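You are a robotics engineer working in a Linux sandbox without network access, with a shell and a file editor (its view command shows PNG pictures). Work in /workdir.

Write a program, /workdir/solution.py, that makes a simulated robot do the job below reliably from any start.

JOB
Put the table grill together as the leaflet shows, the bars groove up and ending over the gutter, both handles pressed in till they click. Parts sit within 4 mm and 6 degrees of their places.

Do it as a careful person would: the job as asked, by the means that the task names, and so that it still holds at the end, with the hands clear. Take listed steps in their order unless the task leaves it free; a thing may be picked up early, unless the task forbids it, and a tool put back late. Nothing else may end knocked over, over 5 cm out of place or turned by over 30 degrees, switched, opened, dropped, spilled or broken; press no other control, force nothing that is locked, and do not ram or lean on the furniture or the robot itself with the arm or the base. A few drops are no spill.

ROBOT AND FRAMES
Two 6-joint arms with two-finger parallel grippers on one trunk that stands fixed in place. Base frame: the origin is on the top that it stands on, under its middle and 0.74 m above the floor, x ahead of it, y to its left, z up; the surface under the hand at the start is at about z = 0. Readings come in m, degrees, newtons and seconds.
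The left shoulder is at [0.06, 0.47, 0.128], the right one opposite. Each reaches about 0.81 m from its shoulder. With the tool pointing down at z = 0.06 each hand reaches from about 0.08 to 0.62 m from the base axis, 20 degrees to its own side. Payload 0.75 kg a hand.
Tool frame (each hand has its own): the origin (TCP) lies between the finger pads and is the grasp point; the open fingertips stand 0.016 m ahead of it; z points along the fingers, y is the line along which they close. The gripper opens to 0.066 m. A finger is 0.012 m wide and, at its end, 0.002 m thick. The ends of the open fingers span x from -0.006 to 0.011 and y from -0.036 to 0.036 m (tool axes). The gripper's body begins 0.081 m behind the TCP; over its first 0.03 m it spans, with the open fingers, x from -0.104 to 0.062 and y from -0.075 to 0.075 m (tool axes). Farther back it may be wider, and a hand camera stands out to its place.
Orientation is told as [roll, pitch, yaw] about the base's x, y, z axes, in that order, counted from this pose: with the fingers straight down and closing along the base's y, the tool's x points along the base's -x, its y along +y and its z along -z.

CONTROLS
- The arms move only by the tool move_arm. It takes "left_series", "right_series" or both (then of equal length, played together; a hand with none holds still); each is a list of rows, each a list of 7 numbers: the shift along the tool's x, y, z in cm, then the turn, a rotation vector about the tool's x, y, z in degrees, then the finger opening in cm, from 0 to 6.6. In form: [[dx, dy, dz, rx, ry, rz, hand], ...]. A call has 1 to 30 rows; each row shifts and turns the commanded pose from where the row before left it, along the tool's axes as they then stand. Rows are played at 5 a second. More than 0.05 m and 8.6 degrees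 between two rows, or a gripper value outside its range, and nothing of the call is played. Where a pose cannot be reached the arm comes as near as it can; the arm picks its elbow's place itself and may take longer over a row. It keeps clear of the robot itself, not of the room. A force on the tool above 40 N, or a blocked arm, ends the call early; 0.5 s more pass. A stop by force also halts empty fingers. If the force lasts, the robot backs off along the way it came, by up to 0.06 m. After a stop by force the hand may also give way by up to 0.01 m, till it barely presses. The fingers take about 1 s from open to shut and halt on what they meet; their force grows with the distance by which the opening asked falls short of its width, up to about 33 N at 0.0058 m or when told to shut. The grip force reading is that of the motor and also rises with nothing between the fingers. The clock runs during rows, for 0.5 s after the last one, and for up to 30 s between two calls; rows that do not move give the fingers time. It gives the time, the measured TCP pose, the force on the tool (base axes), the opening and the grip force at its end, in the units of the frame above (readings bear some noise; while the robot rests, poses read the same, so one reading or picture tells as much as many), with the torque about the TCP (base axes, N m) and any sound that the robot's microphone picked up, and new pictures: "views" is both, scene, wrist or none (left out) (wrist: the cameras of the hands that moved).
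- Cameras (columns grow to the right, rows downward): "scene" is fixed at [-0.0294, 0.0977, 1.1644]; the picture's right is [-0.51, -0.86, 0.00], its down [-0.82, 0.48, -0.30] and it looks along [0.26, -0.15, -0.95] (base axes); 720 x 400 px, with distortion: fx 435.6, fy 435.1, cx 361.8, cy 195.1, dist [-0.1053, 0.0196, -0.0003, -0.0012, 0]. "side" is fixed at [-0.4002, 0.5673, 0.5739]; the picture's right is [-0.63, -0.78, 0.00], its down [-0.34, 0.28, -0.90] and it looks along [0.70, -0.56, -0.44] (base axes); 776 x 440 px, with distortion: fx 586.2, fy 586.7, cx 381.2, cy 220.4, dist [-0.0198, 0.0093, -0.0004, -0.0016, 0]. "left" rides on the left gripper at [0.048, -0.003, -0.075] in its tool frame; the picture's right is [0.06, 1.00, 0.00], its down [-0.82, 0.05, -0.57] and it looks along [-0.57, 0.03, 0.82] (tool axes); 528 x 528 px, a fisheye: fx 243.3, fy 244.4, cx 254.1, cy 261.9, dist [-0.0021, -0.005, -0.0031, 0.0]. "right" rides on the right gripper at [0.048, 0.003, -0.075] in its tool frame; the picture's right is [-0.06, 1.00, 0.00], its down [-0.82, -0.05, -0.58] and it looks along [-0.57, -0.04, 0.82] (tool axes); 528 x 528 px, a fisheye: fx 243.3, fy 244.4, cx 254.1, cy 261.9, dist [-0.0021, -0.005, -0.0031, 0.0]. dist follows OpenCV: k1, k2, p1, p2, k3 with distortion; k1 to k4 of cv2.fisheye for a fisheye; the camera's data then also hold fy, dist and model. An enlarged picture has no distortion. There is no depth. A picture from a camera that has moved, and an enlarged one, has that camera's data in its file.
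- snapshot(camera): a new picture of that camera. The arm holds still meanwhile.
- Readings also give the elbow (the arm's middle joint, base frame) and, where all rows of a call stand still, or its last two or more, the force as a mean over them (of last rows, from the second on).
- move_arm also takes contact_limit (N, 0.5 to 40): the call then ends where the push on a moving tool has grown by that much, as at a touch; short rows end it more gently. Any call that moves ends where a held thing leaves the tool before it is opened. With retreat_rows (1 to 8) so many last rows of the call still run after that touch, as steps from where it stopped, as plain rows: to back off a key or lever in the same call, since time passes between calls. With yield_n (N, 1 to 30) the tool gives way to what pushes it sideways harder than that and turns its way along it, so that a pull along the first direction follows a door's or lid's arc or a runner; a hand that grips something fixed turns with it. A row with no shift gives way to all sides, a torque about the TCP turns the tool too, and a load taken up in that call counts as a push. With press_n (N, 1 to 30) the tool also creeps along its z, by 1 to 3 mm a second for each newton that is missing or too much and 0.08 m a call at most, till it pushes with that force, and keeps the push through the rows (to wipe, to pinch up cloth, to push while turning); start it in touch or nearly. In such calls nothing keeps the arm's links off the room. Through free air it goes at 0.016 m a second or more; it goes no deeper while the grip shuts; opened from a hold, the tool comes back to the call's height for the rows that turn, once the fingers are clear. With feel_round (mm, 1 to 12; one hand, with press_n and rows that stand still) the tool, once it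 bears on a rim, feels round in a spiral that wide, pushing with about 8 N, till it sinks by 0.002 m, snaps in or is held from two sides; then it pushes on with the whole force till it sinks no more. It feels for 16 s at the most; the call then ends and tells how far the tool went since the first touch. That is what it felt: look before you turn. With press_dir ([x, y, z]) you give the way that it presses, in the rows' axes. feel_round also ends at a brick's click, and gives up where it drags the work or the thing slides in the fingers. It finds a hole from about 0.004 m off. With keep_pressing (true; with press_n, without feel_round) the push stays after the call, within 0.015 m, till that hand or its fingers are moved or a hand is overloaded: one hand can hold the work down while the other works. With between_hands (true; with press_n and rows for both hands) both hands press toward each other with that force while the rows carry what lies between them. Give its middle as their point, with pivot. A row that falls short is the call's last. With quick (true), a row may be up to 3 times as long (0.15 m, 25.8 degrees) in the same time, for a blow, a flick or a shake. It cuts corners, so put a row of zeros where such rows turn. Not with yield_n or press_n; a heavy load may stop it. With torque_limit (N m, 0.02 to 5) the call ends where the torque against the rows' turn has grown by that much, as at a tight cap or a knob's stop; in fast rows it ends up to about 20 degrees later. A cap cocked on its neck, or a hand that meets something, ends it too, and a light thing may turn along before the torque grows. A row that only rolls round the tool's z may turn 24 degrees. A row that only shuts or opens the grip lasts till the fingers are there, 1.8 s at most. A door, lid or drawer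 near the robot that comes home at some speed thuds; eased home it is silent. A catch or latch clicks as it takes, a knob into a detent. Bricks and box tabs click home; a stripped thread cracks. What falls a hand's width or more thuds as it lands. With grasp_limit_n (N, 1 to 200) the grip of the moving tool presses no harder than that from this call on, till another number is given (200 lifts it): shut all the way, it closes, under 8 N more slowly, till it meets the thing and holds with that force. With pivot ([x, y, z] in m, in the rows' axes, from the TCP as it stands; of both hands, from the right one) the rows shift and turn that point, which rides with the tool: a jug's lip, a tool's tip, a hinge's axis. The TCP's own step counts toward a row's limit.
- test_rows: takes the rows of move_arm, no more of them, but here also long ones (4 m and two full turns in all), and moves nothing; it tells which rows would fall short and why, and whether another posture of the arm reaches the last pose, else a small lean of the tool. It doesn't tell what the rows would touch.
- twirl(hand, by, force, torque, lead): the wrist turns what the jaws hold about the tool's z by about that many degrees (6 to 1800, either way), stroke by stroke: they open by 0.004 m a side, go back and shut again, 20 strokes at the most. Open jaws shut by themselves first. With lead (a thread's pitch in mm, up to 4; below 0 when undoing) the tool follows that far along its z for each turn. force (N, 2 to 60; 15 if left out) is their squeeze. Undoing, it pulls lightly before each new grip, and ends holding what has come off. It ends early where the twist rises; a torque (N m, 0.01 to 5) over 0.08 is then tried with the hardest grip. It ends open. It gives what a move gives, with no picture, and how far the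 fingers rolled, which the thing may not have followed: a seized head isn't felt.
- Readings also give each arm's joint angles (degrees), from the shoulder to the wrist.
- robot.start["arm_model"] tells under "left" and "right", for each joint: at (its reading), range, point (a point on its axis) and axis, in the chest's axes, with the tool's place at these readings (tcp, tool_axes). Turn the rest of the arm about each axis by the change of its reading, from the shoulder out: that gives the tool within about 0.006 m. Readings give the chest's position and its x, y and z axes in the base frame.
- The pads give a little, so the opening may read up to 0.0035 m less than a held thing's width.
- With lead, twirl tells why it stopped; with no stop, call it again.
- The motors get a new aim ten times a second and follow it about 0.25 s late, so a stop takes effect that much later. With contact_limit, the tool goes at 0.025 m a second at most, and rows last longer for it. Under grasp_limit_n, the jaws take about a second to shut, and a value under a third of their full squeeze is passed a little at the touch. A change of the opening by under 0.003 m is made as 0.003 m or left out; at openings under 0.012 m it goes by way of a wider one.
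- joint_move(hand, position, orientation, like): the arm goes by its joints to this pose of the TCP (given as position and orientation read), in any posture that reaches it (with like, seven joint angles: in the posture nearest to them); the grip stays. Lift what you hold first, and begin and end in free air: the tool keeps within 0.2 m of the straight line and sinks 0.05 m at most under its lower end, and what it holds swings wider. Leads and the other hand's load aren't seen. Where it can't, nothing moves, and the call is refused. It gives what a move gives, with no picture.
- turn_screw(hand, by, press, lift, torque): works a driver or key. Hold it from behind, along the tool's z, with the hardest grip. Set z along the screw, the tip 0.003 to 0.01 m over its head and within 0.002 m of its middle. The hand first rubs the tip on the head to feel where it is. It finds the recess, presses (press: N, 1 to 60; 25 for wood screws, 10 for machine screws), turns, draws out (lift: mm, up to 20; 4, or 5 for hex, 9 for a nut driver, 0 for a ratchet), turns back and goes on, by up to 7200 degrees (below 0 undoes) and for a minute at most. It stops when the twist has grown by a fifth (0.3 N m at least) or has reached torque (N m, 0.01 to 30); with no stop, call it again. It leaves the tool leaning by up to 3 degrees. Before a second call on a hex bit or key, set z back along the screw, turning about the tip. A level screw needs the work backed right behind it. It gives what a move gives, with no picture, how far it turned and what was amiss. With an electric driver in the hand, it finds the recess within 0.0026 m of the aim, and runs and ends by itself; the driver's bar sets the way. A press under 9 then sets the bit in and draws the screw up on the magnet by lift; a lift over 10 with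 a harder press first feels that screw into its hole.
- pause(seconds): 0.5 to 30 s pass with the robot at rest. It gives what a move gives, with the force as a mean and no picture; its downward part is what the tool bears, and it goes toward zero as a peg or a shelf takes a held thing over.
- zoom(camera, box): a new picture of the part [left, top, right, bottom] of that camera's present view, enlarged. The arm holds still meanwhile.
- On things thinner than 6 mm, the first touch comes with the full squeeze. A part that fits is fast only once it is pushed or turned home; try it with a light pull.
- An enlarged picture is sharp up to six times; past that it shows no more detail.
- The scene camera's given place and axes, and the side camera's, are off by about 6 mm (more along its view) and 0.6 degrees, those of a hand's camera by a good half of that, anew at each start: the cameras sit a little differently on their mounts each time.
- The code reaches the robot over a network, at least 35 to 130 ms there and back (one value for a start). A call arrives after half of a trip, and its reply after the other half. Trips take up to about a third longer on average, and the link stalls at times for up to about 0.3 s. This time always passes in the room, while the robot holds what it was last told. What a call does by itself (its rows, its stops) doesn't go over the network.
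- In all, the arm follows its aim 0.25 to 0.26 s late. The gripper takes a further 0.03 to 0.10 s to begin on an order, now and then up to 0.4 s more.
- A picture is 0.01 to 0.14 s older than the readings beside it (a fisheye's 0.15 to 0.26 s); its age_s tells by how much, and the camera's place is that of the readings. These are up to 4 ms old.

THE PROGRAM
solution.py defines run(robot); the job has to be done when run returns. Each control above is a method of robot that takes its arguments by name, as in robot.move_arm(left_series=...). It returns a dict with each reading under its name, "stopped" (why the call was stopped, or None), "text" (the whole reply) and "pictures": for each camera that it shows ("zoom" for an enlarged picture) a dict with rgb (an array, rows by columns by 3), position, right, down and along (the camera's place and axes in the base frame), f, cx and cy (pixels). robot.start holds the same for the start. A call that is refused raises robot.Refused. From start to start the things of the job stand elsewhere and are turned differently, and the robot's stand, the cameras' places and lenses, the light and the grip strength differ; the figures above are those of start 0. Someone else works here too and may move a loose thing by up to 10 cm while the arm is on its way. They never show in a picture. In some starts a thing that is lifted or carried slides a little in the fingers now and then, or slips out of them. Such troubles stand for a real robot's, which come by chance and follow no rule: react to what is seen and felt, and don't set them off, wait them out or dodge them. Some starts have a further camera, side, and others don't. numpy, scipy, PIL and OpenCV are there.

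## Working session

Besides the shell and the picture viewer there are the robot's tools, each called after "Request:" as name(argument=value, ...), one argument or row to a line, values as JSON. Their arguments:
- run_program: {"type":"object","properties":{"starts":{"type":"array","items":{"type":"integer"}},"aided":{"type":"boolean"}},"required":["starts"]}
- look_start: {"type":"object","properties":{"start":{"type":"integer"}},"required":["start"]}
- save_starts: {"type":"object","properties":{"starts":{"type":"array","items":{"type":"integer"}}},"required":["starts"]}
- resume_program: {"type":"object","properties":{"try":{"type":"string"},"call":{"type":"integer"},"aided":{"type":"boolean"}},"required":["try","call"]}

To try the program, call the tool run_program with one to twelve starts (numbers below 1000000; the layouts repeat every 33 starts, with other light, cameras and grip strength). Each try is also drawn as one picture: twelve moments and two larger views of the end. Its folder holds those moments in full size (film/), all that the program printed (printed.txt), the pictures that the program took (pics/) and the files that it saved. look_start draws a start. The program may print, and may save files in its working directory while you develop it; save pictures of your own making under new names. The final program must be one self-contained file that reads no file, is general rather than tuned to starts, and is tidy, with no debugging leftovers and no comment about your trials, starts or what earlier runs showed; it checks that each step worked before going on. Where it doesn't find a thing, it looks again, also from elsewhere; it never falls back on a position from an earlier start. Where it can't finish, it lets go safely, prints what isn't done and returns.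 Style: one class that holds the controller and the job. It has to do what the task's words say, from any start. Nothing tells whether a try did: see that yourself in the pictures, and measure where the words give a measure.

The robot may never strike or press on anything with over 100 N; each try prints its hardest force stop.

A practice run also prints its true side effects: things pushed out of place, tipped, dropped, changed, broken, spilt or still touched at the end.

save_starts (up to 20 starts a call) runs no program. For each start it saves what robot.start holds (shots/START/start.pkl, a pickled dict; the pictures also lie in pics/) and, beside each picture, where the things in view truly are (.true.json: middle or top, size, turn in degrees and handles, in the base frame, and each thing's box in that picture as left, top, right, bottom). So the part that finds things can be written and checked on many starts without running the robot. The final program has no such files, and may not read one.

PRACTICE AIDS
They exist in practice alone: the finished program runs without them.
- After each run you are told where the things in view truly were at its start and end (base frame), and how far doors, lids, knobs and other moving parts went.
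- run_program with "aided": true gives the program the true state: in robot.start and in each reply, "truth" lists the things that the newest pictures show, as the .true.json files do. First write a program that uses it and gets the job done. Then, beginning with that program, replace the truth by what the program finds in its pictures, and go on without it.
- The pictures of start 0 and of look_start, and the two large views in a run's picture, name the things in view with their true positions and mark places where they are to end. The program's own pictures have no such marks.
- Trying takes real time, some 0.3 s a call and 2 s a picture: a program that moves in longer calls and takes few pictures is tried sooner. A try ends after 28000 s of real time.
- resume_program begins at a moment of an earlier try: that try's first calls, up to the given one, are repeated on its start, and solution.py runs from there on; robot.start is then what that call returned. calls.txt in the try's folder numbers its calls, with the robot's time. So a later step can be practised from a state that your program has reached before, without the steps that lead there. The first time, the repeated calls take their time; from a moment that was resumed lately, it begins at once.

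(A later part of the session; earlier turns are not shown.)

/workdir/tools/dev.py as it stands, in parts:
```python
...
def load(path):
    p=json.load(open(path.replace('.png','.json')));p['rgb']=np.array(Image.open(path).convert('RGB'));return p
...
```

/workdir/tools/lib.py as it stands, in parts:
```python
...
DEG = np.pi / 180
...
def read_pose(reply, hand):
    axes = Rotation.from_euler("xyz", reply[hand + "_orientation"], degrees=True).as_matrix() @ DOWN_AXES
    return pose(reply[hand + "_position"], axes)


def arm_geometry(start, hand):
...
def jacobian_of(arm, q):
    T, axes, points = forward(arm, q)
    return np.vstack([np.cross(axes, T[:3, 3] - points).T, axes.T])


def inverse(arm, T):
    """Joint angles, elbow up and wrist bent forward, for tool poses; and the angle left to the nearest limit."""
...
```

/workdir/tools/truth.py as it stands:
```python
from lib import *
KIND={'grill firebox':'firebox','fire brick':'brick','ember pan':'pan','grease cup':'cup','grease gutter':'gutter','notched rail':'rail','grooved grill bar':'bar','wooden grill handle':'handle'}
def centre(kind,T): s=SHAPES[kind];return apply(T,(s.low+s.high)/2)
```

```bash
cd /workdir; cat src/d_find.py; cat tools/t_survey.py; cat tools/build.py; cat /tmp/e2.py
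```

```text
# ---------------------------------------------------------------- finding things

STOCK = {"leaflet": 1, "firebox": 1, "pan": 1, "bar": 6, "handle": 2, "gutter": 1, "brick": 2, "cup": 1, "rail": 2,
         "block": 1, "rail rack": 1, "bar rack": 1}
# The ways a thing can lie: its turn about x and y from upright, the yaw after which its look repeats, and how much
# better it has to fit in that way than in the usual one.
RESTS = {"firebox": [(0, 0, 360, 0)], "pan": [(0, 0, 180, 0)], "block": [(0, 0, 180, 0)],
         "bar rack": [(0, 0, 180, 0)], "rail rack": [(0, 0, 180, 0)],
         "bar": [(0, 0, 180, 0), (41, 0, 360, 0.07), (90, 0, 360, 0.12), (180, 0, 180, 0.12)],
         "handle": [(85, 0, 360, 0), (62, 0, 360, 0.01), (0, 0, 180, 0.08), (110, 0, 360, 0.03), (75, 15, 360, 0.03),
                    (75, -15, 360, 0.03)],
         "gutter": [(0, 0, 180, 0), (90, 0, 360, 0.13)], "brick": [(0, 0, 180, 0), (90, 0, 180, 0.05)],
         "cup": [(0, 0, 1, 0), (90, 0, 360, 0.05)], "rail": [(0, 0, 180, 0), (90, 0, 360, 0)]}
# Colour beside the table's (logarithms of brightness, red over green, blue over green), and its spread.
WOOD = ((-0.18, 0, -0.01), (0.25, 0.04, 0.06))
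STEEL = ((-0.13, -0.17, 0.21), (0.35, 0.05, 0.06))
COLOURS = {"firebox": ((-0.53, -0.18, 0.26), (0.3, 0.05, 0.06)), "leaflet": ((0.42, -0.17, 0.24), (0.25, 0.05, 0.08)),
           "pan": ((-0.35, -0.07, 0.15), (0.25, 0.03, 0.04)), "bar": ((-0.68, -0.38, 0.6), (0.35, 0.11, 0.15)),
           "handle": ((-0.48, 0.33, -0.07), (0.3, 0.1, 0.12)), "brick": ((0.22, -0.01, -0.04), (0.12, 0.03, 0.04)),
           "rail": ((-0.33, -0.1, 0.13), (0.35, 0.07, 0.09)), "gutter": STEEL, "cup": STEEL,
           "block": WOOD, "bar rack": WOOD, "rail rack": WOOD}
FIXTURES = ("leaflet", "block", "bar rack", "rail rack")
CELL = 2.5 * MM
DIRECTIONS = 12


def tones(log):
    return np.stack([log.mean(-1), log[..., 0] - log[..., 1], log[..., 2] - log[..., 1]], -1)


def likeness(kind, colour):
    mean, deviation = COLOURS[kind]
    return 1 / (1 + (((colour - np.float32(mean)) / np.float32(deviation)) ** 2).sum(-1) / 4) ** 2


def rest_pose(kind, about_x, about_y):
    T = spin(y=about_y) @ spin(x=about_x)
    return shifted(T, -UP * apply(T, SHAPES[kind].corners)[:, 2].min())


def top_points(shape, T, count=24):
    """Points of the shape's surface, evenly spread as seen from above, in its own frame."""
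    corners = apply(T, shape.corners)
    low, high = corners.min(0), corners.max(0)
    feet = np.random.default_rng(0).uniform(low, high, (25 * count, 3))
    columns = feet[:, None] * [1, 1, 0] + np.arange(high[2], low[2] - MM, -0.7 * MM)[:, None] * UP
    columns = apply(inv(T), columns)
    points = []
    for column in columns:
        inside = depth_inside(shape, column) > 0
        if inside.any() and len(points) < count:
            points.append(column[inside.argmax()])
    return np.array(points)


def balanced(directions):
    """Weights that lend the few edges of a rare direction more say."""
    alike = (np.abs(directions @ directions.T) > 0.95).sum(1)
    return alike ** -0.5 / (alike ** -0.5).sum()


def top_view(views, low, high, height):
    """Pictures taken from one place, laid on a level plane with two pixels to a cell; and where they show it."""
    x, y = (np.arange(a, b, CELL / 2) for a, b in zip(low, high))
    grid = np.stack([*np.meshgrid(x, y, indexing="ij"), np.full((len(x), len(y)), height)], -1)
    image, best = np.zeros(grid.shape, np.float32), np.zeros(grid.shape[:2])
    for view in views:
        pixels = project(view, apply(inv(view.T), grid))
        shown = in_view(view, pixels, 1)
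        layer = sample(view.log, pixels)
        if (shown & (best > 0)).any():
            layer += np.median((image - layer)[shown & (best > 0)], axis=0)
        quality = shown * view.f[0] * np.clip(np.minimum(pixels, view.size - pixels).min(-1) / 10, 0, 1)
        image[quality > best] = layer[quality > best]
        best = np.maximum(best, quality)
    return image, best > 0


def edge_maps(image, shown):
    """For each direction of an edge's normal: how clearly such an edge runs through or near each cell."""
    image = cv2.GaussianBlur(image, (0, 0), 0.7)
    slopes = np.gradient(image, axis=(0, 1))
    shown = cv2.erode(shown.astype(np.uint8), np.ones((7, 7)))
    i, j = np.mgrid[-5:6, -5:6]
    maps = []
    for angle in np.arange(DIRECTIONS) * np.pi / DIRECTIONS:
        c, s = np.cos(angle), np.sin(angle)
        kernel = np.exp(-(c * i + s * j) ** 2 / 0.5 - (c * j - s * i) ** 2 / 10)
        across, along = (norm(cv2.filter2D(slopes[0] * float(a) + slopes[1] * float(b), -1, kernel / kernel.sum()), axis=2)
                         for a, b in ((c, s), (-s, c)))
        strength = np.maximum(across - 1.5 * along, 0) ** 2
        strength = cv2.dilate(strength / (strength + 0.025 ** 2), np.ones((3, 3))) * shown
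        maps.append((strength - 0.5 * cv2.blur(strength, (25, 25)))[::2, ::2])
    return maps


def guesses(kind, maps, colour, free, low, height, eye):
    """Likely poses of a thing, the best first, from sliding its outline over the top view's maps."""
    shape, pad = SHAPES[kind], 130
    hue = likeness(kind, colour)[::2, ::2] * free
    stack = np.pad(np.clip(np.array([*maps, hue]) * free * 150 + 75, 0, 255).astype(np.uint8),
                   ((0, 0), (pad, 2 * pad), (pad, 2 * pad)), constant_values=75)
    size = int(np.clip(0.17 * (eye[2] - height) / CELL, 24, 90))
    windows = np.lib.stride_tricks.sliding_window_view(stack, (size, size), (1, 2))
    promising = cv2.dilate(cv2.blur(hue, (4, 4)), np.ones((31, 31))) > 0.4
    found = []
    for number, (about_x, about_y, period, _) in enumerate(RESTS[kind]):
        rest = rest_pose(kind, about_x, about_y)
        mid, half = apply(rest, shape.mid), shape.half @ rest[:3, :3].T
        usable = np.flatnonzero(~hidden_by(shape, apply(inv(rest), 50 * UP), shape.mid)
                                & (np.abs(half[:, 2]) < 0.8 * norm(half, axis=1)))
        weight = balanced(half[usable] / norm(half[usable], axis=1)[:, None])
        chosen = usable[np.searchsorted(np.cumsum(weight), (np.arange(110) + 0.5) / 110)]
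        faces = apply(rest, top_points(shape, rest, 16))
        yaws = np.arange(0, period, np.clip(0.25 / norm(mid[:, :2], axis=1).max(), 2, 12)) * DEG
        turns = np.swapaxes(about(2, yaws), 1, 2)
        points = np.vstack([mid[chosen], faces]) @ turns
        halves, one, other = (v[chosen] @ rest[:3, :3].T @ turns for v in (shape.half, shape.one, shape.other))
        for i, j in itertools.product(*(range(0, n, size) for n in hue.shape)):
            if not promising[i:i + size, j:j + size].any():
                continue
            sight = eye - [*(low + CELL * (np.array([i, j]) + size / 2)), height]
            flat = lambda p: sight[:2] + (p - sight)[..., :2] * sight[2] / (sight - p)[..., 2:]
            cells = np.clip(np.rint(flat(points) / CELL).astype(int), -pad, pad) + [i + pad, j + pad]
            run = flat(points[:, :110] + halves) - flat(points[:, :110])
            bins = np.rint(np.arctan2(run[..., 0], -run[..., 1]) * DIRECTIONS / np.pi).astype(int) % DIRECTIONS
            facing = one @ sight > 0, other @ sight > 0
            seen = np.where(shape.smooth[chosen], np.abs(one @ sight) < 0.25 * norm(sight), facing[0] | facing[1])
            scores = np.zeros((len(yaws), size, size), np.float32)
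            for k, (cell, use) in enumerate(zip(cells, seen)):
                edges = windows[bins[k, use], cell[:110][use, 0], cell[:110][use, 1]].sum(0, dtype=np.uint16)
                hues = windows[-1, cell[110:, 0], cell[110:, 1]].sum(0, dtype=np.uint16)
                scores[k] = edges * np.float32(1 / max(use.sum(), 1)) + hues * np.float32(0.5 / len(faces))
            top = scores.max(0)
            for a, b in np.argwhere((top == cv2.dilate(top, np.ones((5, 5)))) & (top > 165)):
                T = pose([*(low + CELL * np.array([i + a, j + b])), height], about(2, yaws[scores[:, a, b].argmax()]))
                found.append(Record(kind=kind, T=T @ rest, rest=number, score=(top[a, b] - 112.5) / 150))
    return sorted(found, key=lambda guess: -guess.score)


def firmness(fit):
    """The share of the pieces that lie on edges, taken in the direction of shift where it is least."""
    if not fit.count:
        return 0.0
    push = fit.found.jacobian[:, :2]
    push = push / (norm(fit.found.jacobian[:, :3], axis=1)[:, None] + 1e-9)
    every, held = ((push.T * weight) @ push for weight in (fit.found.weight, fit.found.weight * fit.agreement))
    return np.linalg.eigvals(np.linalg.solve(every + 0.5 * np.eye(2), held)).real.min()


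def resting_spread(kind, T):
    """How far a guessed pose may be off."""
    if kind == "handle":
        return spread((3, 3, 3), (12, 6, 6), T[:3, :3])
    return spread((2.5, 2.5, 1), (8, 1, 1.5) if kind == "bar" else (1.5, 1, 1.5), T[:3, :3])


def find_leaflet(colour, shown, low):
    """The leaflet's board, from the nearest broad band of white."""
    white = (shown & (likeness("leaflet", colour) > 0.3)).astype(np.float32)
    band = cv2.blur(white, (round(0.42 / (CELL / 2)), 3), borderType=cv2.BORDER_CONSTANT)
    rows = np.flatnonzero(band.max(1) > 0.5)
    if not len(rows):
        return []
    foot = low + CELL / 2 * np.array([rows[0], band[rows[0]:rows[0] + 10].mean(0).argmax()])
    return [Record(kind="leaflet", T=pose([*foot, 0]), score=1.0, detail=(0,))]


def racks_under(kind, things):
    """Poses of a rack that would hold the most of the bars or rails found."""
    if kind == "bar rack":
        held = [level(t.T) @ spin(z=90) for t in things if t.kind == "bar"]
        seats = np.array([[x * MM, 0, 0] for x in NOTCHES])
    else:
        held = [level(t.T) for t in things if t.kind == "rail"]
        seats = np.array([[0, s * 25 * MM, 0] for s in SIDES])
    poses = [T @ pose(-seat) for T in held for seat in seats]
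    filled = [sum(norm(apply(P, seats) - T[:3, 3], axis=1).min() < 0.008 for T in held) for P in poses]
    return [Record(kind=kind, rest=0, score=0, T=P) for P, n in zip(poses, filled) if n == max(filled)]


def survey(views, wanted, known, low, high, height=0.0):
    """Seeks the wanted numbers of things on a level, between two corners, in pictures taken from one place."""
    low, eye = np.asarray(low), views[0].T[:3, 3]
    image, shown = top_view(views, low, high, height)
    if shown.sum() < 1000:
        return []
    colour = tones(image)
    warmth = colour[..., 1] - colour[..., 2]
    colour -= np.median(colour[shown & (np.abs(warmth - np.percentile(warmth[shown], 70)) < 0.1)], axis=0)
    maps, things = edge_maps(image, shown), list(known)

    def pixels_of(T, points):
        points = apply(T, points)
        flat = eye[:2] + (points - eye)[:, :2] * (eye[2] - height) / np.maximum(eye[2] - points[:, 2:], 0.01)
        return (flat - low)[:, ::-1] / (CELL / 2)

    def unclaimed(kind):
        """Where the things known so far leave room to see one of this kind."""
        free = shown.astype(np.uint8)
        for thing in things:
            if thing.kind == kind or (height == 0 and thing.kind not in FIXTURES[kind != "handle":]):
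                for solid in SHAPES[thing.kind].solids:
                    cv2.fillConvexPoly(free, cv2.convexHull(np.rint(pixels_of(thing.T, solid)).astype(np.int32)), 0)
        return free

    def judge(guess):
        shape = SHAPES[guess.kind]
        blockers = [(SHAPES[t.kind], t.T) for t in things if t.kind not in FIXTURES]
        outline = apply(guess.T, shape.mid[::3])
        sights = [(v, v.T, [(shape, np.eye(4))], blockers) for v in views[1:] or views
                  if in_view(v, project(v, apply(inv(v.T), outline))).any()]
        fit = fit_pose(sights, guess.T, resting_spread(guess.kind, guess.T), tries=12)
        hue = likeness(guess.kind, sample(colour, pixels_of(fit.T, spots[guess.rest])[None])[0]).mean()
        score = 0.45 * fit.support + 0.3 * firmness(fit) + 0.25 * hue - RESTS[guess.kind][guess.rest][3]
        return Record(kind=guess.kind, T=fit.T, rest=guess.rest, score=score, detail=(guess.rest,guess.score,fit.support,firmness(fit),hue,len(fits)))

    def is_free(guess):
        return sample(free, pixels_of(guess.T, spots[guess.rest])[None]).mean() > (0.2 if guess.kind in FIXTURES else 0.6)

    for kind, count in wanted.items():
        if kind == "leaflet":
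            things += find_leaflet(colour, shown, low)
            continue
        free, fits = unclaimed(kind), []
        spots = [top_points(SHAPES[kind], rest_pose(kind, *rest[:2])) for rest in RESTS[kind]]
        waiting = racks_under(kind, things) if kind.endswith("rack") else []
        if kind != "bar rack":
            waiting += guesses(kind, maps, colour, free[::2, ::2], low, height, eye)
        for _ in range(25 + 5 * count):
            waiting = [g for g in waiting[:400] if is_free(g)]
            if not count or not waiting:
                break
            first, rivals = waiting[0], {}
            near = [g for g in waiting if norm((g.T - first.T)[:2, 3]) < (0.03 if kind == "handle" else 0.012)]
            for guess in near:
                rivals.setdefault(guess.rest, guess)
            waiting = [g for g in waiting if g is not first and not any(
                g.rest == r.rest and norm((g.T - r.T)[:2, 3]) < 0.008 for r in rivals.values())]
            fits.append(max(map(judge, rivals.values()), key=lambda f: f.score))
            if fits[-1].score > 0.64 and is_free(fits[-1]) and kind != "bar rack":
                things.append(fits.pop())
                free, count = unclaimed(kind), count - 1
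        for fit in sorted(fits, key=lambda f: -f.score):
            if count and fit.score > (0.25 if kind == "bar rack" else 0.42) and is_free(fit):
                things.append(fit)
                free, count = unclaimed(kind), count - 1
    return things[len(known):]
import sys,pickle,glob,time;sys.path.insert(0,'/workdir/tools')
from truth import *
from mont import mont
from models0 import draw
np.set_printoptions(precision=2,suppress=True,linewidth=200)
def one(f,extra=0):
    d=pickle.load(open(f,'rb'));views=[make_view(p) for p in [d['base']]+d['tiles']]
    low,high=np.array([.05,-.68]),np.array([.78,.72]);t0=time.time()
    th=survey(views,{k:n+extra for k,n in STOCK.items()},[],low,high)
    out=['%s %.1fs'%(f,time.time()-t0)]
    tr=[(KIND[t['name']],np.array(t['centre']),t['tilt']) for t in d['truth']]
    off=np.median([min((c-centre(t.kind,t.T) for k,c,_ in tr if k==t.kind),key=norm) for t in th if t.kind not in FIXTURES],0);used=set()
    for t in th:
        s=''
        if t.kind not in FIXTURES:
            j=min((j for j in range(len(tr)) if tr[j][0]==t.kind),key=lambda j:norm(tr[j][1]-centre(t.kind,t.T)-off));e=norm((tr[j][1]-centre(t.kind,t.T)-off)[:2])*1000
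            tilt=np.arccos(t.T[2,2])/DEG
            s='err %.0f tilt %.0f/%d'%(e,tilt,tr[j][2])+(' BAD' if e>14 or j in used  else '');used.add(j) if e<14 else 0
        if 'BAD' in s or t.kind in('leaflet','bar rack') or t.score<.5 or '-v' in sys.argv: out.append('  %s %s %.2f %s %s'%(t.kind,t.T[:3,3],t.score,np.array(t.detail),s))
    out+=['  MISSED %s %s'%(tr[j][:2]) for j in range(len(tr)) if j not in used]+['  no '+k for k in FIXTURES if k not in [t.kind for t in th]]
    im,_=top_view(views,low,high,0);im=np.ascontiguousarray((255*np.clip((np.exp(im)-16)/255,0,1)**.7).astype(np.uint8));e=views[0].T[:3,3]
    for t in th:
        sh=SHAPES[t.kind];i=visible_edges(views[0],views[0].T,sh,t.T)
        a,b=[((e+(P-e)*e[2]/(e[2]-P[:,2:]))[:,1::-1]-low[::-1])/(CELL/2) for P in(apply(t.T,sh.mid[i]+k*sh.half[i]) for k in(-.5,.5))]
        for p,q in zip(a,b): cv2.line(im,tuple(np.rint(p*16).astype(int)),tuple(np.rint(q*16).astype(int)),(0,255,0),1,cv2.LINE_AA,4)
    cv2.imwrite('/tmp/sv_%s.png'%f.split('/')[-2],im[::-1,::-1,::-1])
    return '\n'.join(out)
if __name__=='__main__':
    from multiprocessing import Pool
    cv2.setNumThreads(0)
    fs=[a for a in sys.argv[1:] if a[0]!='-'] or sorted(glob.glob('runs/00[56]_start*/log.pkl'))
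    with Pool(2) as p:
        for o in p.imap(one,fs): print(o,flush=True)
import glob,sys,re
files=sorted(glob.glob('/workdir/src/[a-z]_*.py'))
def text(upto='z'):
    return '\n\n'.join(open(f).read().rstrip('\n')+'\n' for f in files if f.split('/')[-1][0]<=upto)
if __name__=='__main__':
    t=text()
    open('/workdir/tools/lib.py','w').write(t)
    if 'final' in sys.argv: open('/workdir/solution.py','w').write(t)

import pickle
def run(robot):
    np.set_printoptions(precision=2,suppress=True,linewidth=200)
    h='right';arm=arm_geometry(robot.start,h);S=Record(q=inverse(arm,read_pose(robot.start,h))[0],lag=np.zeros(6),T=read_pose(robot.start,h));log=[];pics=[]
    FR=np.array([.25,.6,.35,.15,.15,.3])*DEG
    def play(path,tag,k=1.0,eps=0.03,g=6.6,still=0,**kw):
        q,lag=S.q,S.lag;aims=[q+lag]
        for t in path:
            st=t-q;lag=np.where(np.abs(st)>eps*DEG,np.sign(st)*FR*k,lag);aims.append(t+lag);q=t
        T=forward(arm,np.array(aims))[0];rows=[]
        for A,B in zip(T,T[1:]):
            D=inv(A)@B;rows.append([*(D[:3,3]*100),*(turn_of(D[:3,:3])/DEG),g])
        r=robot.move_arm(right_series=[[float(x) for x in row] for row in rows]+[[0,0,0,0,0,0,g]]*still,**kw)
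        q0=S.q;S.T=read_pose(r,h);S.q=inverse(arm,S.T)[0];S.lag=np.clip(aims[-1]-S.q,-FR,FR)
        log.append((tag,q0,np.array(path),np.array(aims),S.q,S.T));return r
    def line(T,n):
        tw=twist_between(S.T,T);u=np.arange(1,n+1)/n;u=u*u*(3-2*u)
        return [inverse(arm,nudged(S.T,tw*k))[0] for k in u]
    rng=np.random.default_rng(0)
    for mode,(k,gain,eps) in enumerate([(1,1,.03),(.6,1,.03),(.8,.7,.06)]):
      for i in range(7):
        T=pose([.28+rng.uniform(-.08,.08),-.1+rng.uniform(-.08,.12),.19],about(1,rng.uniform(-.1,.1))@about(0,rng.uniform(0.1,.4))@DOWN_AXES@about(2,rng.uniform(-1,1)))
        play(line(T,26 if i==0 else 26),('go',mode));qt=inverse(arm,T)[0];es=[]
        for n in range(8):
            es.append(norm(S.T[:3,3]-T[:3,3])*1000)
            play([S.q+gain*(qt-S.q)],('fix',mode),k,eps)
        es.append(norm(S.T[:3,3]-T[:3,3])*1000);ds=[]
        for n in range(1,7):
            U=shifted(T,[0,0,-.003*n]);play(line(U,2),('down',mode),k,eps);ds.append(norm((S.T[:3,3]-U[:3,3])[:2])*1000)
        print(mode,np.array(es),np.array(ds))
    for p in ([.5,-.12,.17],[.5,0.0,.17],[.45,0,.26]):
        T=pose(p,about(2,.5)@about(1,-.5)@about(2,-.3)@DOWN_AXES)
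        r=play(line(T,26),'look',still=3,views='wrist');pics.append(r['pictures']['right'])
        v=make_view(r['pictures']['right'])
        for c in ([.66,-.09,.04],[.66,.09,.04],[.72,0,.1]):
            u=project(v,apply(inv(v.T),np.array(c)));w=85 if c[2]<.05 else 150
            b=np.clip([*(u-w),*(u+w)],0,528)
            pics.append(robot.zoom(camera='right',box=[int(x) for x in b])['pictures']['zoom'])
    pickle.dump((robot.start,log,pics),open('log.pkl','wb'))
```

View /workdir/start0/pics/000_scene.png

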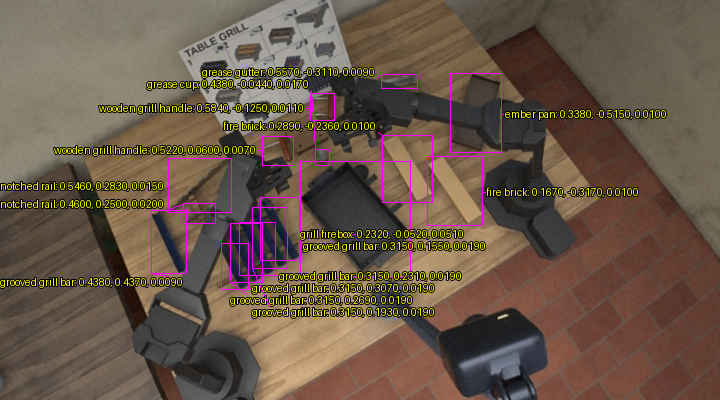

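```bash
cd /workdir; cat tools/collect.py tools/truth.py tools/mont.py; grep -n "def draw" -A14 tools/models0.py; ls shots/0 shots/0/pics runs/010_start0 runs/010_start0/pics | head -70; python3 -c "
import json;d=json.load(open('shots/0/pics/000_scene.true.json'));print(json.dumps(d)[:2500])"
```

```text
import numpy as np, pickle
from scipy.spatial.transform import Rotation as Rot
R0=np.diag([-1.,1,-1])
def pose(r,h):
    T=np.eye(4);T[:3,:3]=Rot.from_euler('xyz',r[h+'_orientation'],degrees=True).as_matrix()@R0;T[:3,3]=r[h+'_position'];return T
def mk(p,rpy):
    T=np.eye(4);T[:3,:3]=Rot.from_euler('xyz',rpy,degrees=True).as_matrix()@R0;T[:3,3]=p;return T
def rows(A,B,g,n):
    rv=Rot.from_matrix(A[:3,:3].T@B[:3,:3]).as_rotvec()
    out=[];R=A[:3,:3]
    for i in range(n):
        out.append([*(R.T@(B[:3,3]-A[:3,3])/n*100),*np.degrees(rv/n),g]);R=R@Rot.from_rotvec(rv/n).as_matrix()
    return [[float(v) for v in r] for r in out]
def proj(p,P):
    Q=(P-p['position'])@np.column_stack([p['right'],p['down'],p['along']]);a,b=Q[...,0]/Q[...,2],Q[...,1]/Q[...,2]
    k1,k2,p1,p2,k3=p['dist'];r2=a*a+b*b;g=1+r2*(k1+r2*(k2+r2*k3))
    a,b=a*g+2*p1*a*b+p2*(r2+2*a*a),b*g+p1*(r2+2*b*b)+2*p2*a*b
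    return np.stack([p['f']*a+p['cx'],p['fy']*b+p['cy']],-1)
def run(robot):
    cmd={h:pose(robot.start,h) for h in ('left','right')}
    for p,yaw in (([0.33,0.47,0.32],0),([0.2,0.72,0.3],50),([-0.02,0.8,0.25],100)):
        T={'left':mk(p,[0,0,yaw]),'right':mk([p[0],-p[1],p[2]],[0,0,-yaw])}
        r=robot.move_arm(**{h+'_series':rows(cmd[h],T[h],6.6,14) for h in T});cmd=T
        print(r['stopped'],r['left_position'],r['right_position'])
    r=robot.snapshot(camera='scene');base=r['pictures']['scene'];truth=r['truth']
    G=np.stack(np.meshgrid(np.arange(0.05,0.78,0.02),np.arange(-0.68,0.73,0.02),[0.0]),-1).reshape(-1,3)
    uv=proj(base,G);H,W=base['rgb'].shape[:2]
    uv=uv[(uv[:,0]>0)&(uv[:,0]<W)&(uv[:,1]>0)&(uv[:,1]<H)]
    z=np.clip(base['position'][2]/base['f']/0.0008,2,6);w,h=W/z,H/z
    lo,hi=uv.min(0),uv.max(0);tiles=[]
    for y in np.linspace(lo[1],hi[1]-h,int(np.ceil((hi[1]-lo[1]-h)/(h-8)))+1):
        row=uv[(uv[:,1]>y-3)&(uv[:,1]<y+h+3)];a,b=row[:,0].min(),row[:,0].max()
        for x in np.linspace(a,b-w,int(max(0,np.ceil((b-a-w)/(w-8))))+1):
            x=np.clip(x,0,W-w)
            tiles.append(robot.zoom(camera='scene',box=[int(x),int(y),int(x+w),int(y+h)])['pictures']['zoom'])
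    print(len(tiles),z)
    close=[]
    for cam in ('scene','side'):
        base2=robot.snapshot(camera=cam)['pictures'][cam];H,W=base2['rgb'].shape[:2]
        bars=0
        for t in truth:
            if 'brick' in t['name']: continue
            if 'bar' in t['name']:
                if t['centre'][2]>0.015 or cam=='scene':
                    bars+=1
                    if bars>1: continue
            c=np.array(t['centre']);R=Rot.from_euler('z',t['yaw'],degrees=True).as_matrix()
            sz=np.array(t['size'])/2+0.01
            if t['tilt']>20: sz=np.full(3,sz.max())*[1,1,.3]
            P=np.array([[a,b,d] for a in(-1,1) for b in(-1,1) for d in(-1,1)])*sz@R.T+c
            u=proj(base2,P);lo=np.maximum(u.min(0),0);hi=np.minimum(u.max(0),[W,H])
            if (hi-lo).min()<8: continue
            q=robot.zoom(camera=cam,box=[int(v) for v in (*lo,*hi)])['pictures']['zoom'];close.append((cam,t,q))
    pickle.dump(dict(start=robot.start,base=base,truth=truth,tiles=tiles,close=close),open('log.pkl','wb'))
from lib import *
KIND={'grill firebox':'firebox','fire brick':'brick','ember pan':'pan','grease cup':'cup','grease gutter':'gutter','notched rail':'rail','grooved grill bar':'bar','wooden grill handle':'handle'}
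def centre(kind,T): s=SHAPES[kind];return apply(T,(s.low+s.high)/2)
import sys
from PIL import Image
def mont(files,out,cols=2,scale=1.0):
    ims=[Image.open(f).convert('RGB') if isinstance(f,str) else Image.fromarray(f) for f in files]
    ims=[i.resize((int(i.width*scale),int(i.height*scale)),Image.LANCZOS) for i in ims]
    w=max(i.width for i in ims);h=max(i.height for i in ims)
    rows=(len(ims)+cols-1)//cols
    M=Image.new('RGB',(w*cols,h*rows))
    for k,i in enumerate(ims): M.paste(i,((k%cols)*w,(k//cols)*h))
    M.save(out)
if __name__=='__main__':
    mont(sys.argv[4:],sys.argv[1],int(sys.argv[2]),float(sys.argv[3]))
23:def draw(view,camera,shape,T,im=None,scale=1,blockers=(),col=(0,255,0),gamma=0.6):
24-    if im is None: im=cv2.resize((255*(view.rgb/255.)**gamma).astype(np.uint8),None,fx=scale,fy=scale,interpolation=cv2.INTER_CUBIC)
25-    i=visible_edges(view,camera,shape,T,blockers);M=inv(camera)@T
26-    a=project(view,apply(M,shape.mid[i]-0.6*shape.half[i]));b=project(view,apply(M,shape.mid[i]+0.6*shape.half[i]))
27-    for p,q in zip((a+.5)*scale-.5,(b+.5)*scale-.5): cv2.line(im,tuple(np.round(p*16).astype(int)),tuple(np.round(q*16).astype(int)),col,1,cv2.LINE_AA,4)
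28-    return im
29-def closeups(name):
30-    import glob,pickle
31-    out=[]
32-    for f in sorted(glob.glob('/workdir/runs/00[56]_start*/log.pkl')):
33-        d=pickle.load(open(f,'rb'))
34-        for c,t,q in d['close']:
35-            if name in t['name']: out.append((f.split('/')[-2],c,t,make_view(q)))
36-    return out
37-def firebox(p):
runs/010_start0:
calls.txt
film
film.png
log.pkl
pics
printed.txt
solution.py

runs/010_start0/pics:
000_left.json
000_left.png
000_right.json
000_right.png
000_scene.json
000_scene.png
000_side.json
000_side.png
355_right.json
355_right.png
356_zoom.json
356_zoom.png
357_zoom.json
357_zoom.png
358_zoom.json
358_zoom.png
359_right.json
359_right.png
361_zoom.json
361_zoom.png
362_zoom.json
362_zoom.png
363_zoom.json
363_zoom.png
364_right.json
364_right.png
365_zoom.json
365_zoom.png
366_zoom.json
366_zoom.png
367_zoom.json
367_zoom.png

shots/0:
pics
start.pkl

shots/0/pics:
000_left.json
000_left.png
000_left.true.json
000_right.json
000_right.png
000_right.true.json
000_scene.json
000_scene.png
000_scene.true.json
000_side.json
000_side.png
000_side.true.json
{"time_s": 0.0, "things": [{"name": "grill firebox", "centre": [0.232, -0.052, 0.051], "size": [0.286, 0.207, 0.101], "yaw": 10.0, "tilt": 0, "foot_top_z": [0.0, 0.101], "box": [300, 161, 410, 277]}, {"name": "fire brick", "centre": [0.289, -0.236, 0.01], "size": [0.2, 0.05, 0.02], "yaw": -3.0, "tilt": 0, "foot_top_z": [0.0, 0.02], "box": [382, 135, 432, 202]}, {"name": "fire brick", "centre": [0.167, -0.317, 0.01], "size": [0.2, 0.05, 0.02], "yaw": 0.0, "tilt": 0, "foot_top_z": [0.0, 0.02], "box": [427, 156, 482, 225]}, {"name": "ember pan", "centre": [0.338, -0.515, 0.01], "size": [0.239, 0.091, 0.019], "yaw": -50.0, "tilt": 0, "foot_top_z": [0.0, 0.019], "box": [450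, 73, 501, 152]}, {"name": "grease cup", "centre": [0.438, -0.044, 0.017], "size": [0.036, 0.036, 0.034], "yaw": 95.0, "tilt": 0, "foot_top_z": [0.0, 0.034], "box": [315, 149, 329, 165]}, {"name": "grease gutter", "centre": [0.557, -0.311, 0.009], "size": [0.22, 0.027, 0.018], "yaw": -108.0, "tilt": 0, "foot_top_z": [0.0, 0.018], "box": [381, 74, 417, 88]}, {"name": "notched rail", "centre": [0.46, 0.25, 0.02], "size": [0.242, 0.004, 0.03], "yaw": -90.0, "tilt": 0, "foot_top_z": [0.005, 0.035], "box": [183, 203, 215, 223]}, {"name": "notched rail", "centre": [0.546, 0.283, 0.015], "size": [0.242, 0.004, 0.03], "yaw": -74.0, "tilt": 0, "foot_top_z": [0.0, 0.03], "box": [168, 158, 231, 212]}, {"name": "grooved grill bar", "centre": [0.438, 0.437, 0.009], "size": [0.024, 0.19, 0.018], "yaw": -89.0, "tilt": 0, "foot_top_z": [0.0, 0.018], "box": [151, 210, 186, 273]}, {"name": "grooved grill bar", "centre": [0.315, 0.307, 0.019], "size": [0.024, 0.19, 0.018], "yaw": -90.0, "tilt": 0, "foot_top_z": [0.01, 0.028], "box": [221, 243, 248, 289]}, {"name": "grooved grill bar", "centre": [0.315, 0.269, 0.019], "size": [0.024, 0.19, 0.018], "yaw": -90.0, "tilt": 0, "foot_top_z": [0.01, 0.028], "box": [230, 223, 262, 282]}, {"name": "grooved grill bar", "centre": [0.315, 0.231, 0.019], "size": [0.024, 0.19, 0.018], "yaw": -90.0, "tilt": 0, "foot_top_z": [0.01, 0.028], "box": [239, 222, 275, 275]}, {"name": "grooved grill bar", "centre": [0.315, 0.193, 0.019], "size": [0.024, 0.19, 0.018], "yaw": -90.0, "tilt": 0, "foot_top_z": [0.01, 0.028], "box": [252, 207, 287, 268]}, {"name": "grooved grill bar", "centre": [0.315, 0.155, 0.019], "size": [0.024, 0.19, 0.018], "yaw": -90.0, "tilt": 0, "foot_top_z": [0.01, 0.028], "box": [260, 197, 299, 260]}, {"name": "wooden grill handle", "centre":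 [0.522, 0.06, 0.007]
```

View /workdir/start0/pics/000_side.png

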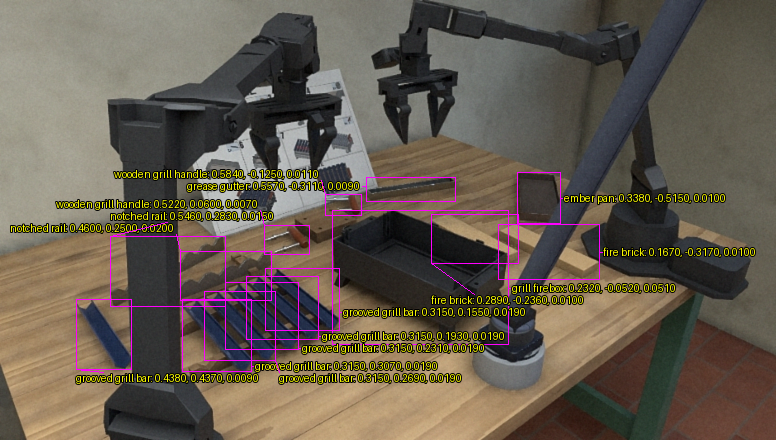

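```bash
cd /workdir; ls runs/004_start0/pics | head -30 | tr '\n' ' '; head -c 900 runs/010_start0/calls.txt; python3 tools/mont.py /tmp/w_a1.png 2 1 start0/pics/000_left.png runs/010_start0/pics/355_right.png; python3 - <<'E'
import sys,pickle;sys.path.insert(0,'tools')
from lib import *
np.set_printoptions(precision=2,suppress=True,linewidth=200)
start,log=pickle.load(open('runs/004_start0/log.pkl','rb'))
print(log[0][2].keys())
for h in('left','right'):
    arm=arm_geometry(start,h);print(arm.limits/DEG);L=[];Tq=[];Q=[]
    for hand,Tc,r in log:
        if hand!=h: continue
        q=inverse(arm,read_pose(r,h))[0];qc=inverse(arm,Tc)[0]
        tau=jacobian_of(arm,q).T@np.r_[r[h+'_ft_force'],r[h+'_moment']]
        L.append((qc-q)/DEG);Tq.append(tau);Q.append(q)
    L=np.array(L);Tq=np.array(Tq)
    print(np.hstack([L,Tq])[:14])
    for j in range(6):
        A=np.c_[Tq[:,j],np.ones(len(L))];c=np.linalg.lstsq(A,L[:,j],rcond=None)[0];print(j,c,np.std(L[:,j]),np.std(A@c-L[:,j]))
E
```

```text
000_left.json 000_left.png 000_right.json 000_right.png 000_scene.json 000_scene.png 000_side.json 000_side.png 004_scene.json 004_scene.png 005_right.json 005_right.png 006_right.json 006_right.png 008_right.json 008_right.png 009_right.json 009_right.png 011_right.json 011_right.png 012_right.json 012_right.png 014_right.json 014_right.png 015_right.json 015_right.png 017_right.json 017_right.png 018_right.json 018_right.png 1 5.8 s move_arm
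2 6.5 s move_arm
3 7.3 s move_arm
4 8.1 s move_arm
5 8.9 s move_arm
6 9.6 s move_arm
7 10.4 s move_arm
8 11.2 s move_arm
9 12.1 s move_arm
10 13.1 s move_arm
11 14.1 s move_arm
12 15.0 s move_arm
13 16.0 s move_arm
14 17.0 s move_arm
15 18.0 s move_arm
16 23.7 s move_arm
17 24.5 s move_arm
18 25.3 s move_arm
19 26.1 s move_arm
20 26.8 s move_arm
21 27.6 s move_arm
22 28.4 s move_arm
23 29.1 s move_arm
24 29.9 s move_arm
25 30.9 s move_arm
26 31.8 s move_arm
27 32.8 s move_arm
28 33.8 s move_arm
29 34.8 s move_arm
30 35.7 s move_arm
31 41.5 s move_arm
32 42.3 s move_arm
33 43.1 s move_arm
34 43.9 s move_arm
35 44.7 s move_arm
36 45.5 s move_arm
37 46.2 s move_arm
38 47.0 s move_arm
39 47.8 s move_arm
40 48.8 s move_arm
41 49.7 s move_arm
42 50.7 s move_arm
43 51.7 s move_arm
44 52.6 s move_arm
45 53.6 s move_arm
46 59.4 s move_arm
47 60.2 s move_arm
48 61.0 s move_arm
49 dict_keys(['stopped', 'text', 'time', 'left_position', 'left_orientation', 'left_ft_force', 'left_mean force', 'left_moment', 'left_finger_gap', 'left_grip_force', 'left_joint angles', 'left_elbow', 'right_position', 'right_orientation', 'right_ft_force', 'right_mean force', 'right_moment', 'right_finger_gap', 'right_grip_force', 'right_joint angles', 'right_elbow', "left joints allow a turn about the tool's z of", 'chest position', 'chest axes', 'truth', 'pictures'])
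[[-175.  175.]
 [-104.   70.]
 [   2.  178.]
 [-175.  175.]
 [-105.  126.]
 [-175.  175.]]
[[-1.5   0.35 -1.54  1.18  0.29 -1.15 -0.05  0.16  0.64 -0.05  0.08 -0.03]
 [ 0.05  0.56 -1.06 -0.74  0.09  0.7  -0.1   0.23  0.84 -0.01  0.57  0.  ]
 [ 0.56 -0.58  0.1  -0.62  0.09  0.3  -0.09 -0.22 -1.11 -0.15 -0.63 -0.04]
 [-0.01  0.39 -0.91 -0.61  0.18  0.26 -0.01  0.49  1.2  -0.04  0.84 -0.02]
 [ 0.57 -0.7   0.47 -0.58  0.05  0.42 -0.27  0.05 -0.87 -0.15 -0.64  0.02]
 [-0.1   0.4  -0.9  -0.75  0.25 -0.   -0.25  0.2   0.75 -0.1   0.44  0.02]
 [ 0.46 -0.46  0.3  -0.75 -0.32 -0.47  0.31 -0.15 -0.85  0.04 -0.61  0.04]
 [ 0.36  0.29 -0.22 -0.44 -0.15  0.49 -0.14  0.6   1.18 -0.04  0.81 -0.06]
 [ 0.   -0.74  0.23 -1.02  0.05  0.62  0.11 -0.29 -1.19 -0.06 -0.68 -0.04]
 [ 0.39 -0.41  0.17 -0.53  0.04  0.43  0.1  -0.13 -0.59  0.11 -0.38 -0.01]
 [ 0.43  0.16 -0.15 -0.52  0.06 -0.02 -0.02  0.48  1.27 -0.13  0.95  0.02]
 [-0.08 -0.25  0.13 -0.78  0.24 -0.11  0.2   0.16 -0.61  0.14 -0.47  0.05]
 [ 0.29 -0.21  0.2  -0.3  -0.01 -0.32  0.08 -0.13 -0.83  0.1  -0.38  0.01]
 [ 0.01 -0.19  0.11 -0.98 -0.41 -0.28  0.24  0.4   1.06  0.14  0.83  0.05]]
0 [0.63 0.1 ] 0.6343102805459365 0.6238358242439732
1 [ 0.61 -0.26] 0.4595027156881976 0.4243803941582511
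2 [-0.44 -0.14] 0.5666020792811199 0.4171247012140229
3 [-2.82 -0.46] 0.6173727534625612 0.5393294344499113
4 [-0.05  0.05] 0.18318169661060266 0.18039451739633686
5 [-4.51  0.02] 0.5581083959997234 0.5367193074984101
[[-175.  175.]
 [-104.   70.]
 [   2.  178.]
 [-175.  175.]
 [-105.  126.]
 [-175.  175.]]
[[ 2.07  0.14 -1.21 -0.99  0.27  1.59 -0.07  0.11  0.82 -0.09  0.26  0.02]
 [-0.17  0.74 -0.61  0.24 -0.13 -0.52 -0.11 -0.11 -0.03 -0.12  0.1  -0.05]
 [-0.16  0.73 -0.96 -0.17 -0.04 -0.34 -0.07  0.53  1.14  0.17  0.59  0.05]
 [-0.04  0.46 -0.82  0.58 -0.03  0.09 -0.16 -0.06  1.08 -0.11  1.11 -0.04]
 [-0.21 -0.59  0.12  0.01 -0.15  0.53  0.22 -0.37 -1.25  0.05 -0.81 -0.03]
 [-0.27 -0.03  0.01  0.53 -0.02 -0.42  0.13 -0.17 -0.62 -0.01 -0.29 -0.03]
 [-0.54  0.26 -0.53  0.84  0.11  0.22  0.44  0.88  1.5  -0.06  1.05 -0.01]
 [-0.33  0.1   0.47  0.31 -0.5   0.51  0.18 -0.09 -0.1   0.08 -0.05 -0.05]
 [-0.04 -0.29 -0.08  0.33  0.35 -0.71  0.31  0.07 -0.74  0.13 -0.55  0.03]
 [-0.14  0.5  -0.81  0.04 -0.27 -0.19 -0.13  0.07  0.67 -0.04  0.41  0.03]
 [ 0.02  0.03  0.01  0.79  0.2   0.08  0.09 -0.15 -0.86  0.07 -0.44 -0.02]
 [-0.1   0.24 -0.45 -0.07  0.04  0.57 -0.    0.05 -0.38 -0.05 -0.25 -0.01]
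 [ 0.11  0.44 -0.61 -0.26  0.01 -0.12  0.11  0.18  0.57  0.06  0.29  0.03]
 [ 0.17  0.84 -1.12 -0.26  0.39  0.4  -0.28  0.37  1.03  0.02  0.69 -0.04]]
0 [-0.45  0.12] 0.6242782973644165 0.618339345388027
1 [0.71 0.22] 0.3920685331318607 0.34186774662268354
2 [-0.57 -0.52] 0.594867054341568 0.3829282292132473
3 [-0.36  0.18] 0.5112843830554853 0.5098344288511961
4 [0.05 0.17] 0.2898908368117422 0.2888226248213217
5 [-3.55  0.06] 0.5896734818532243 0.5722907919594057
```

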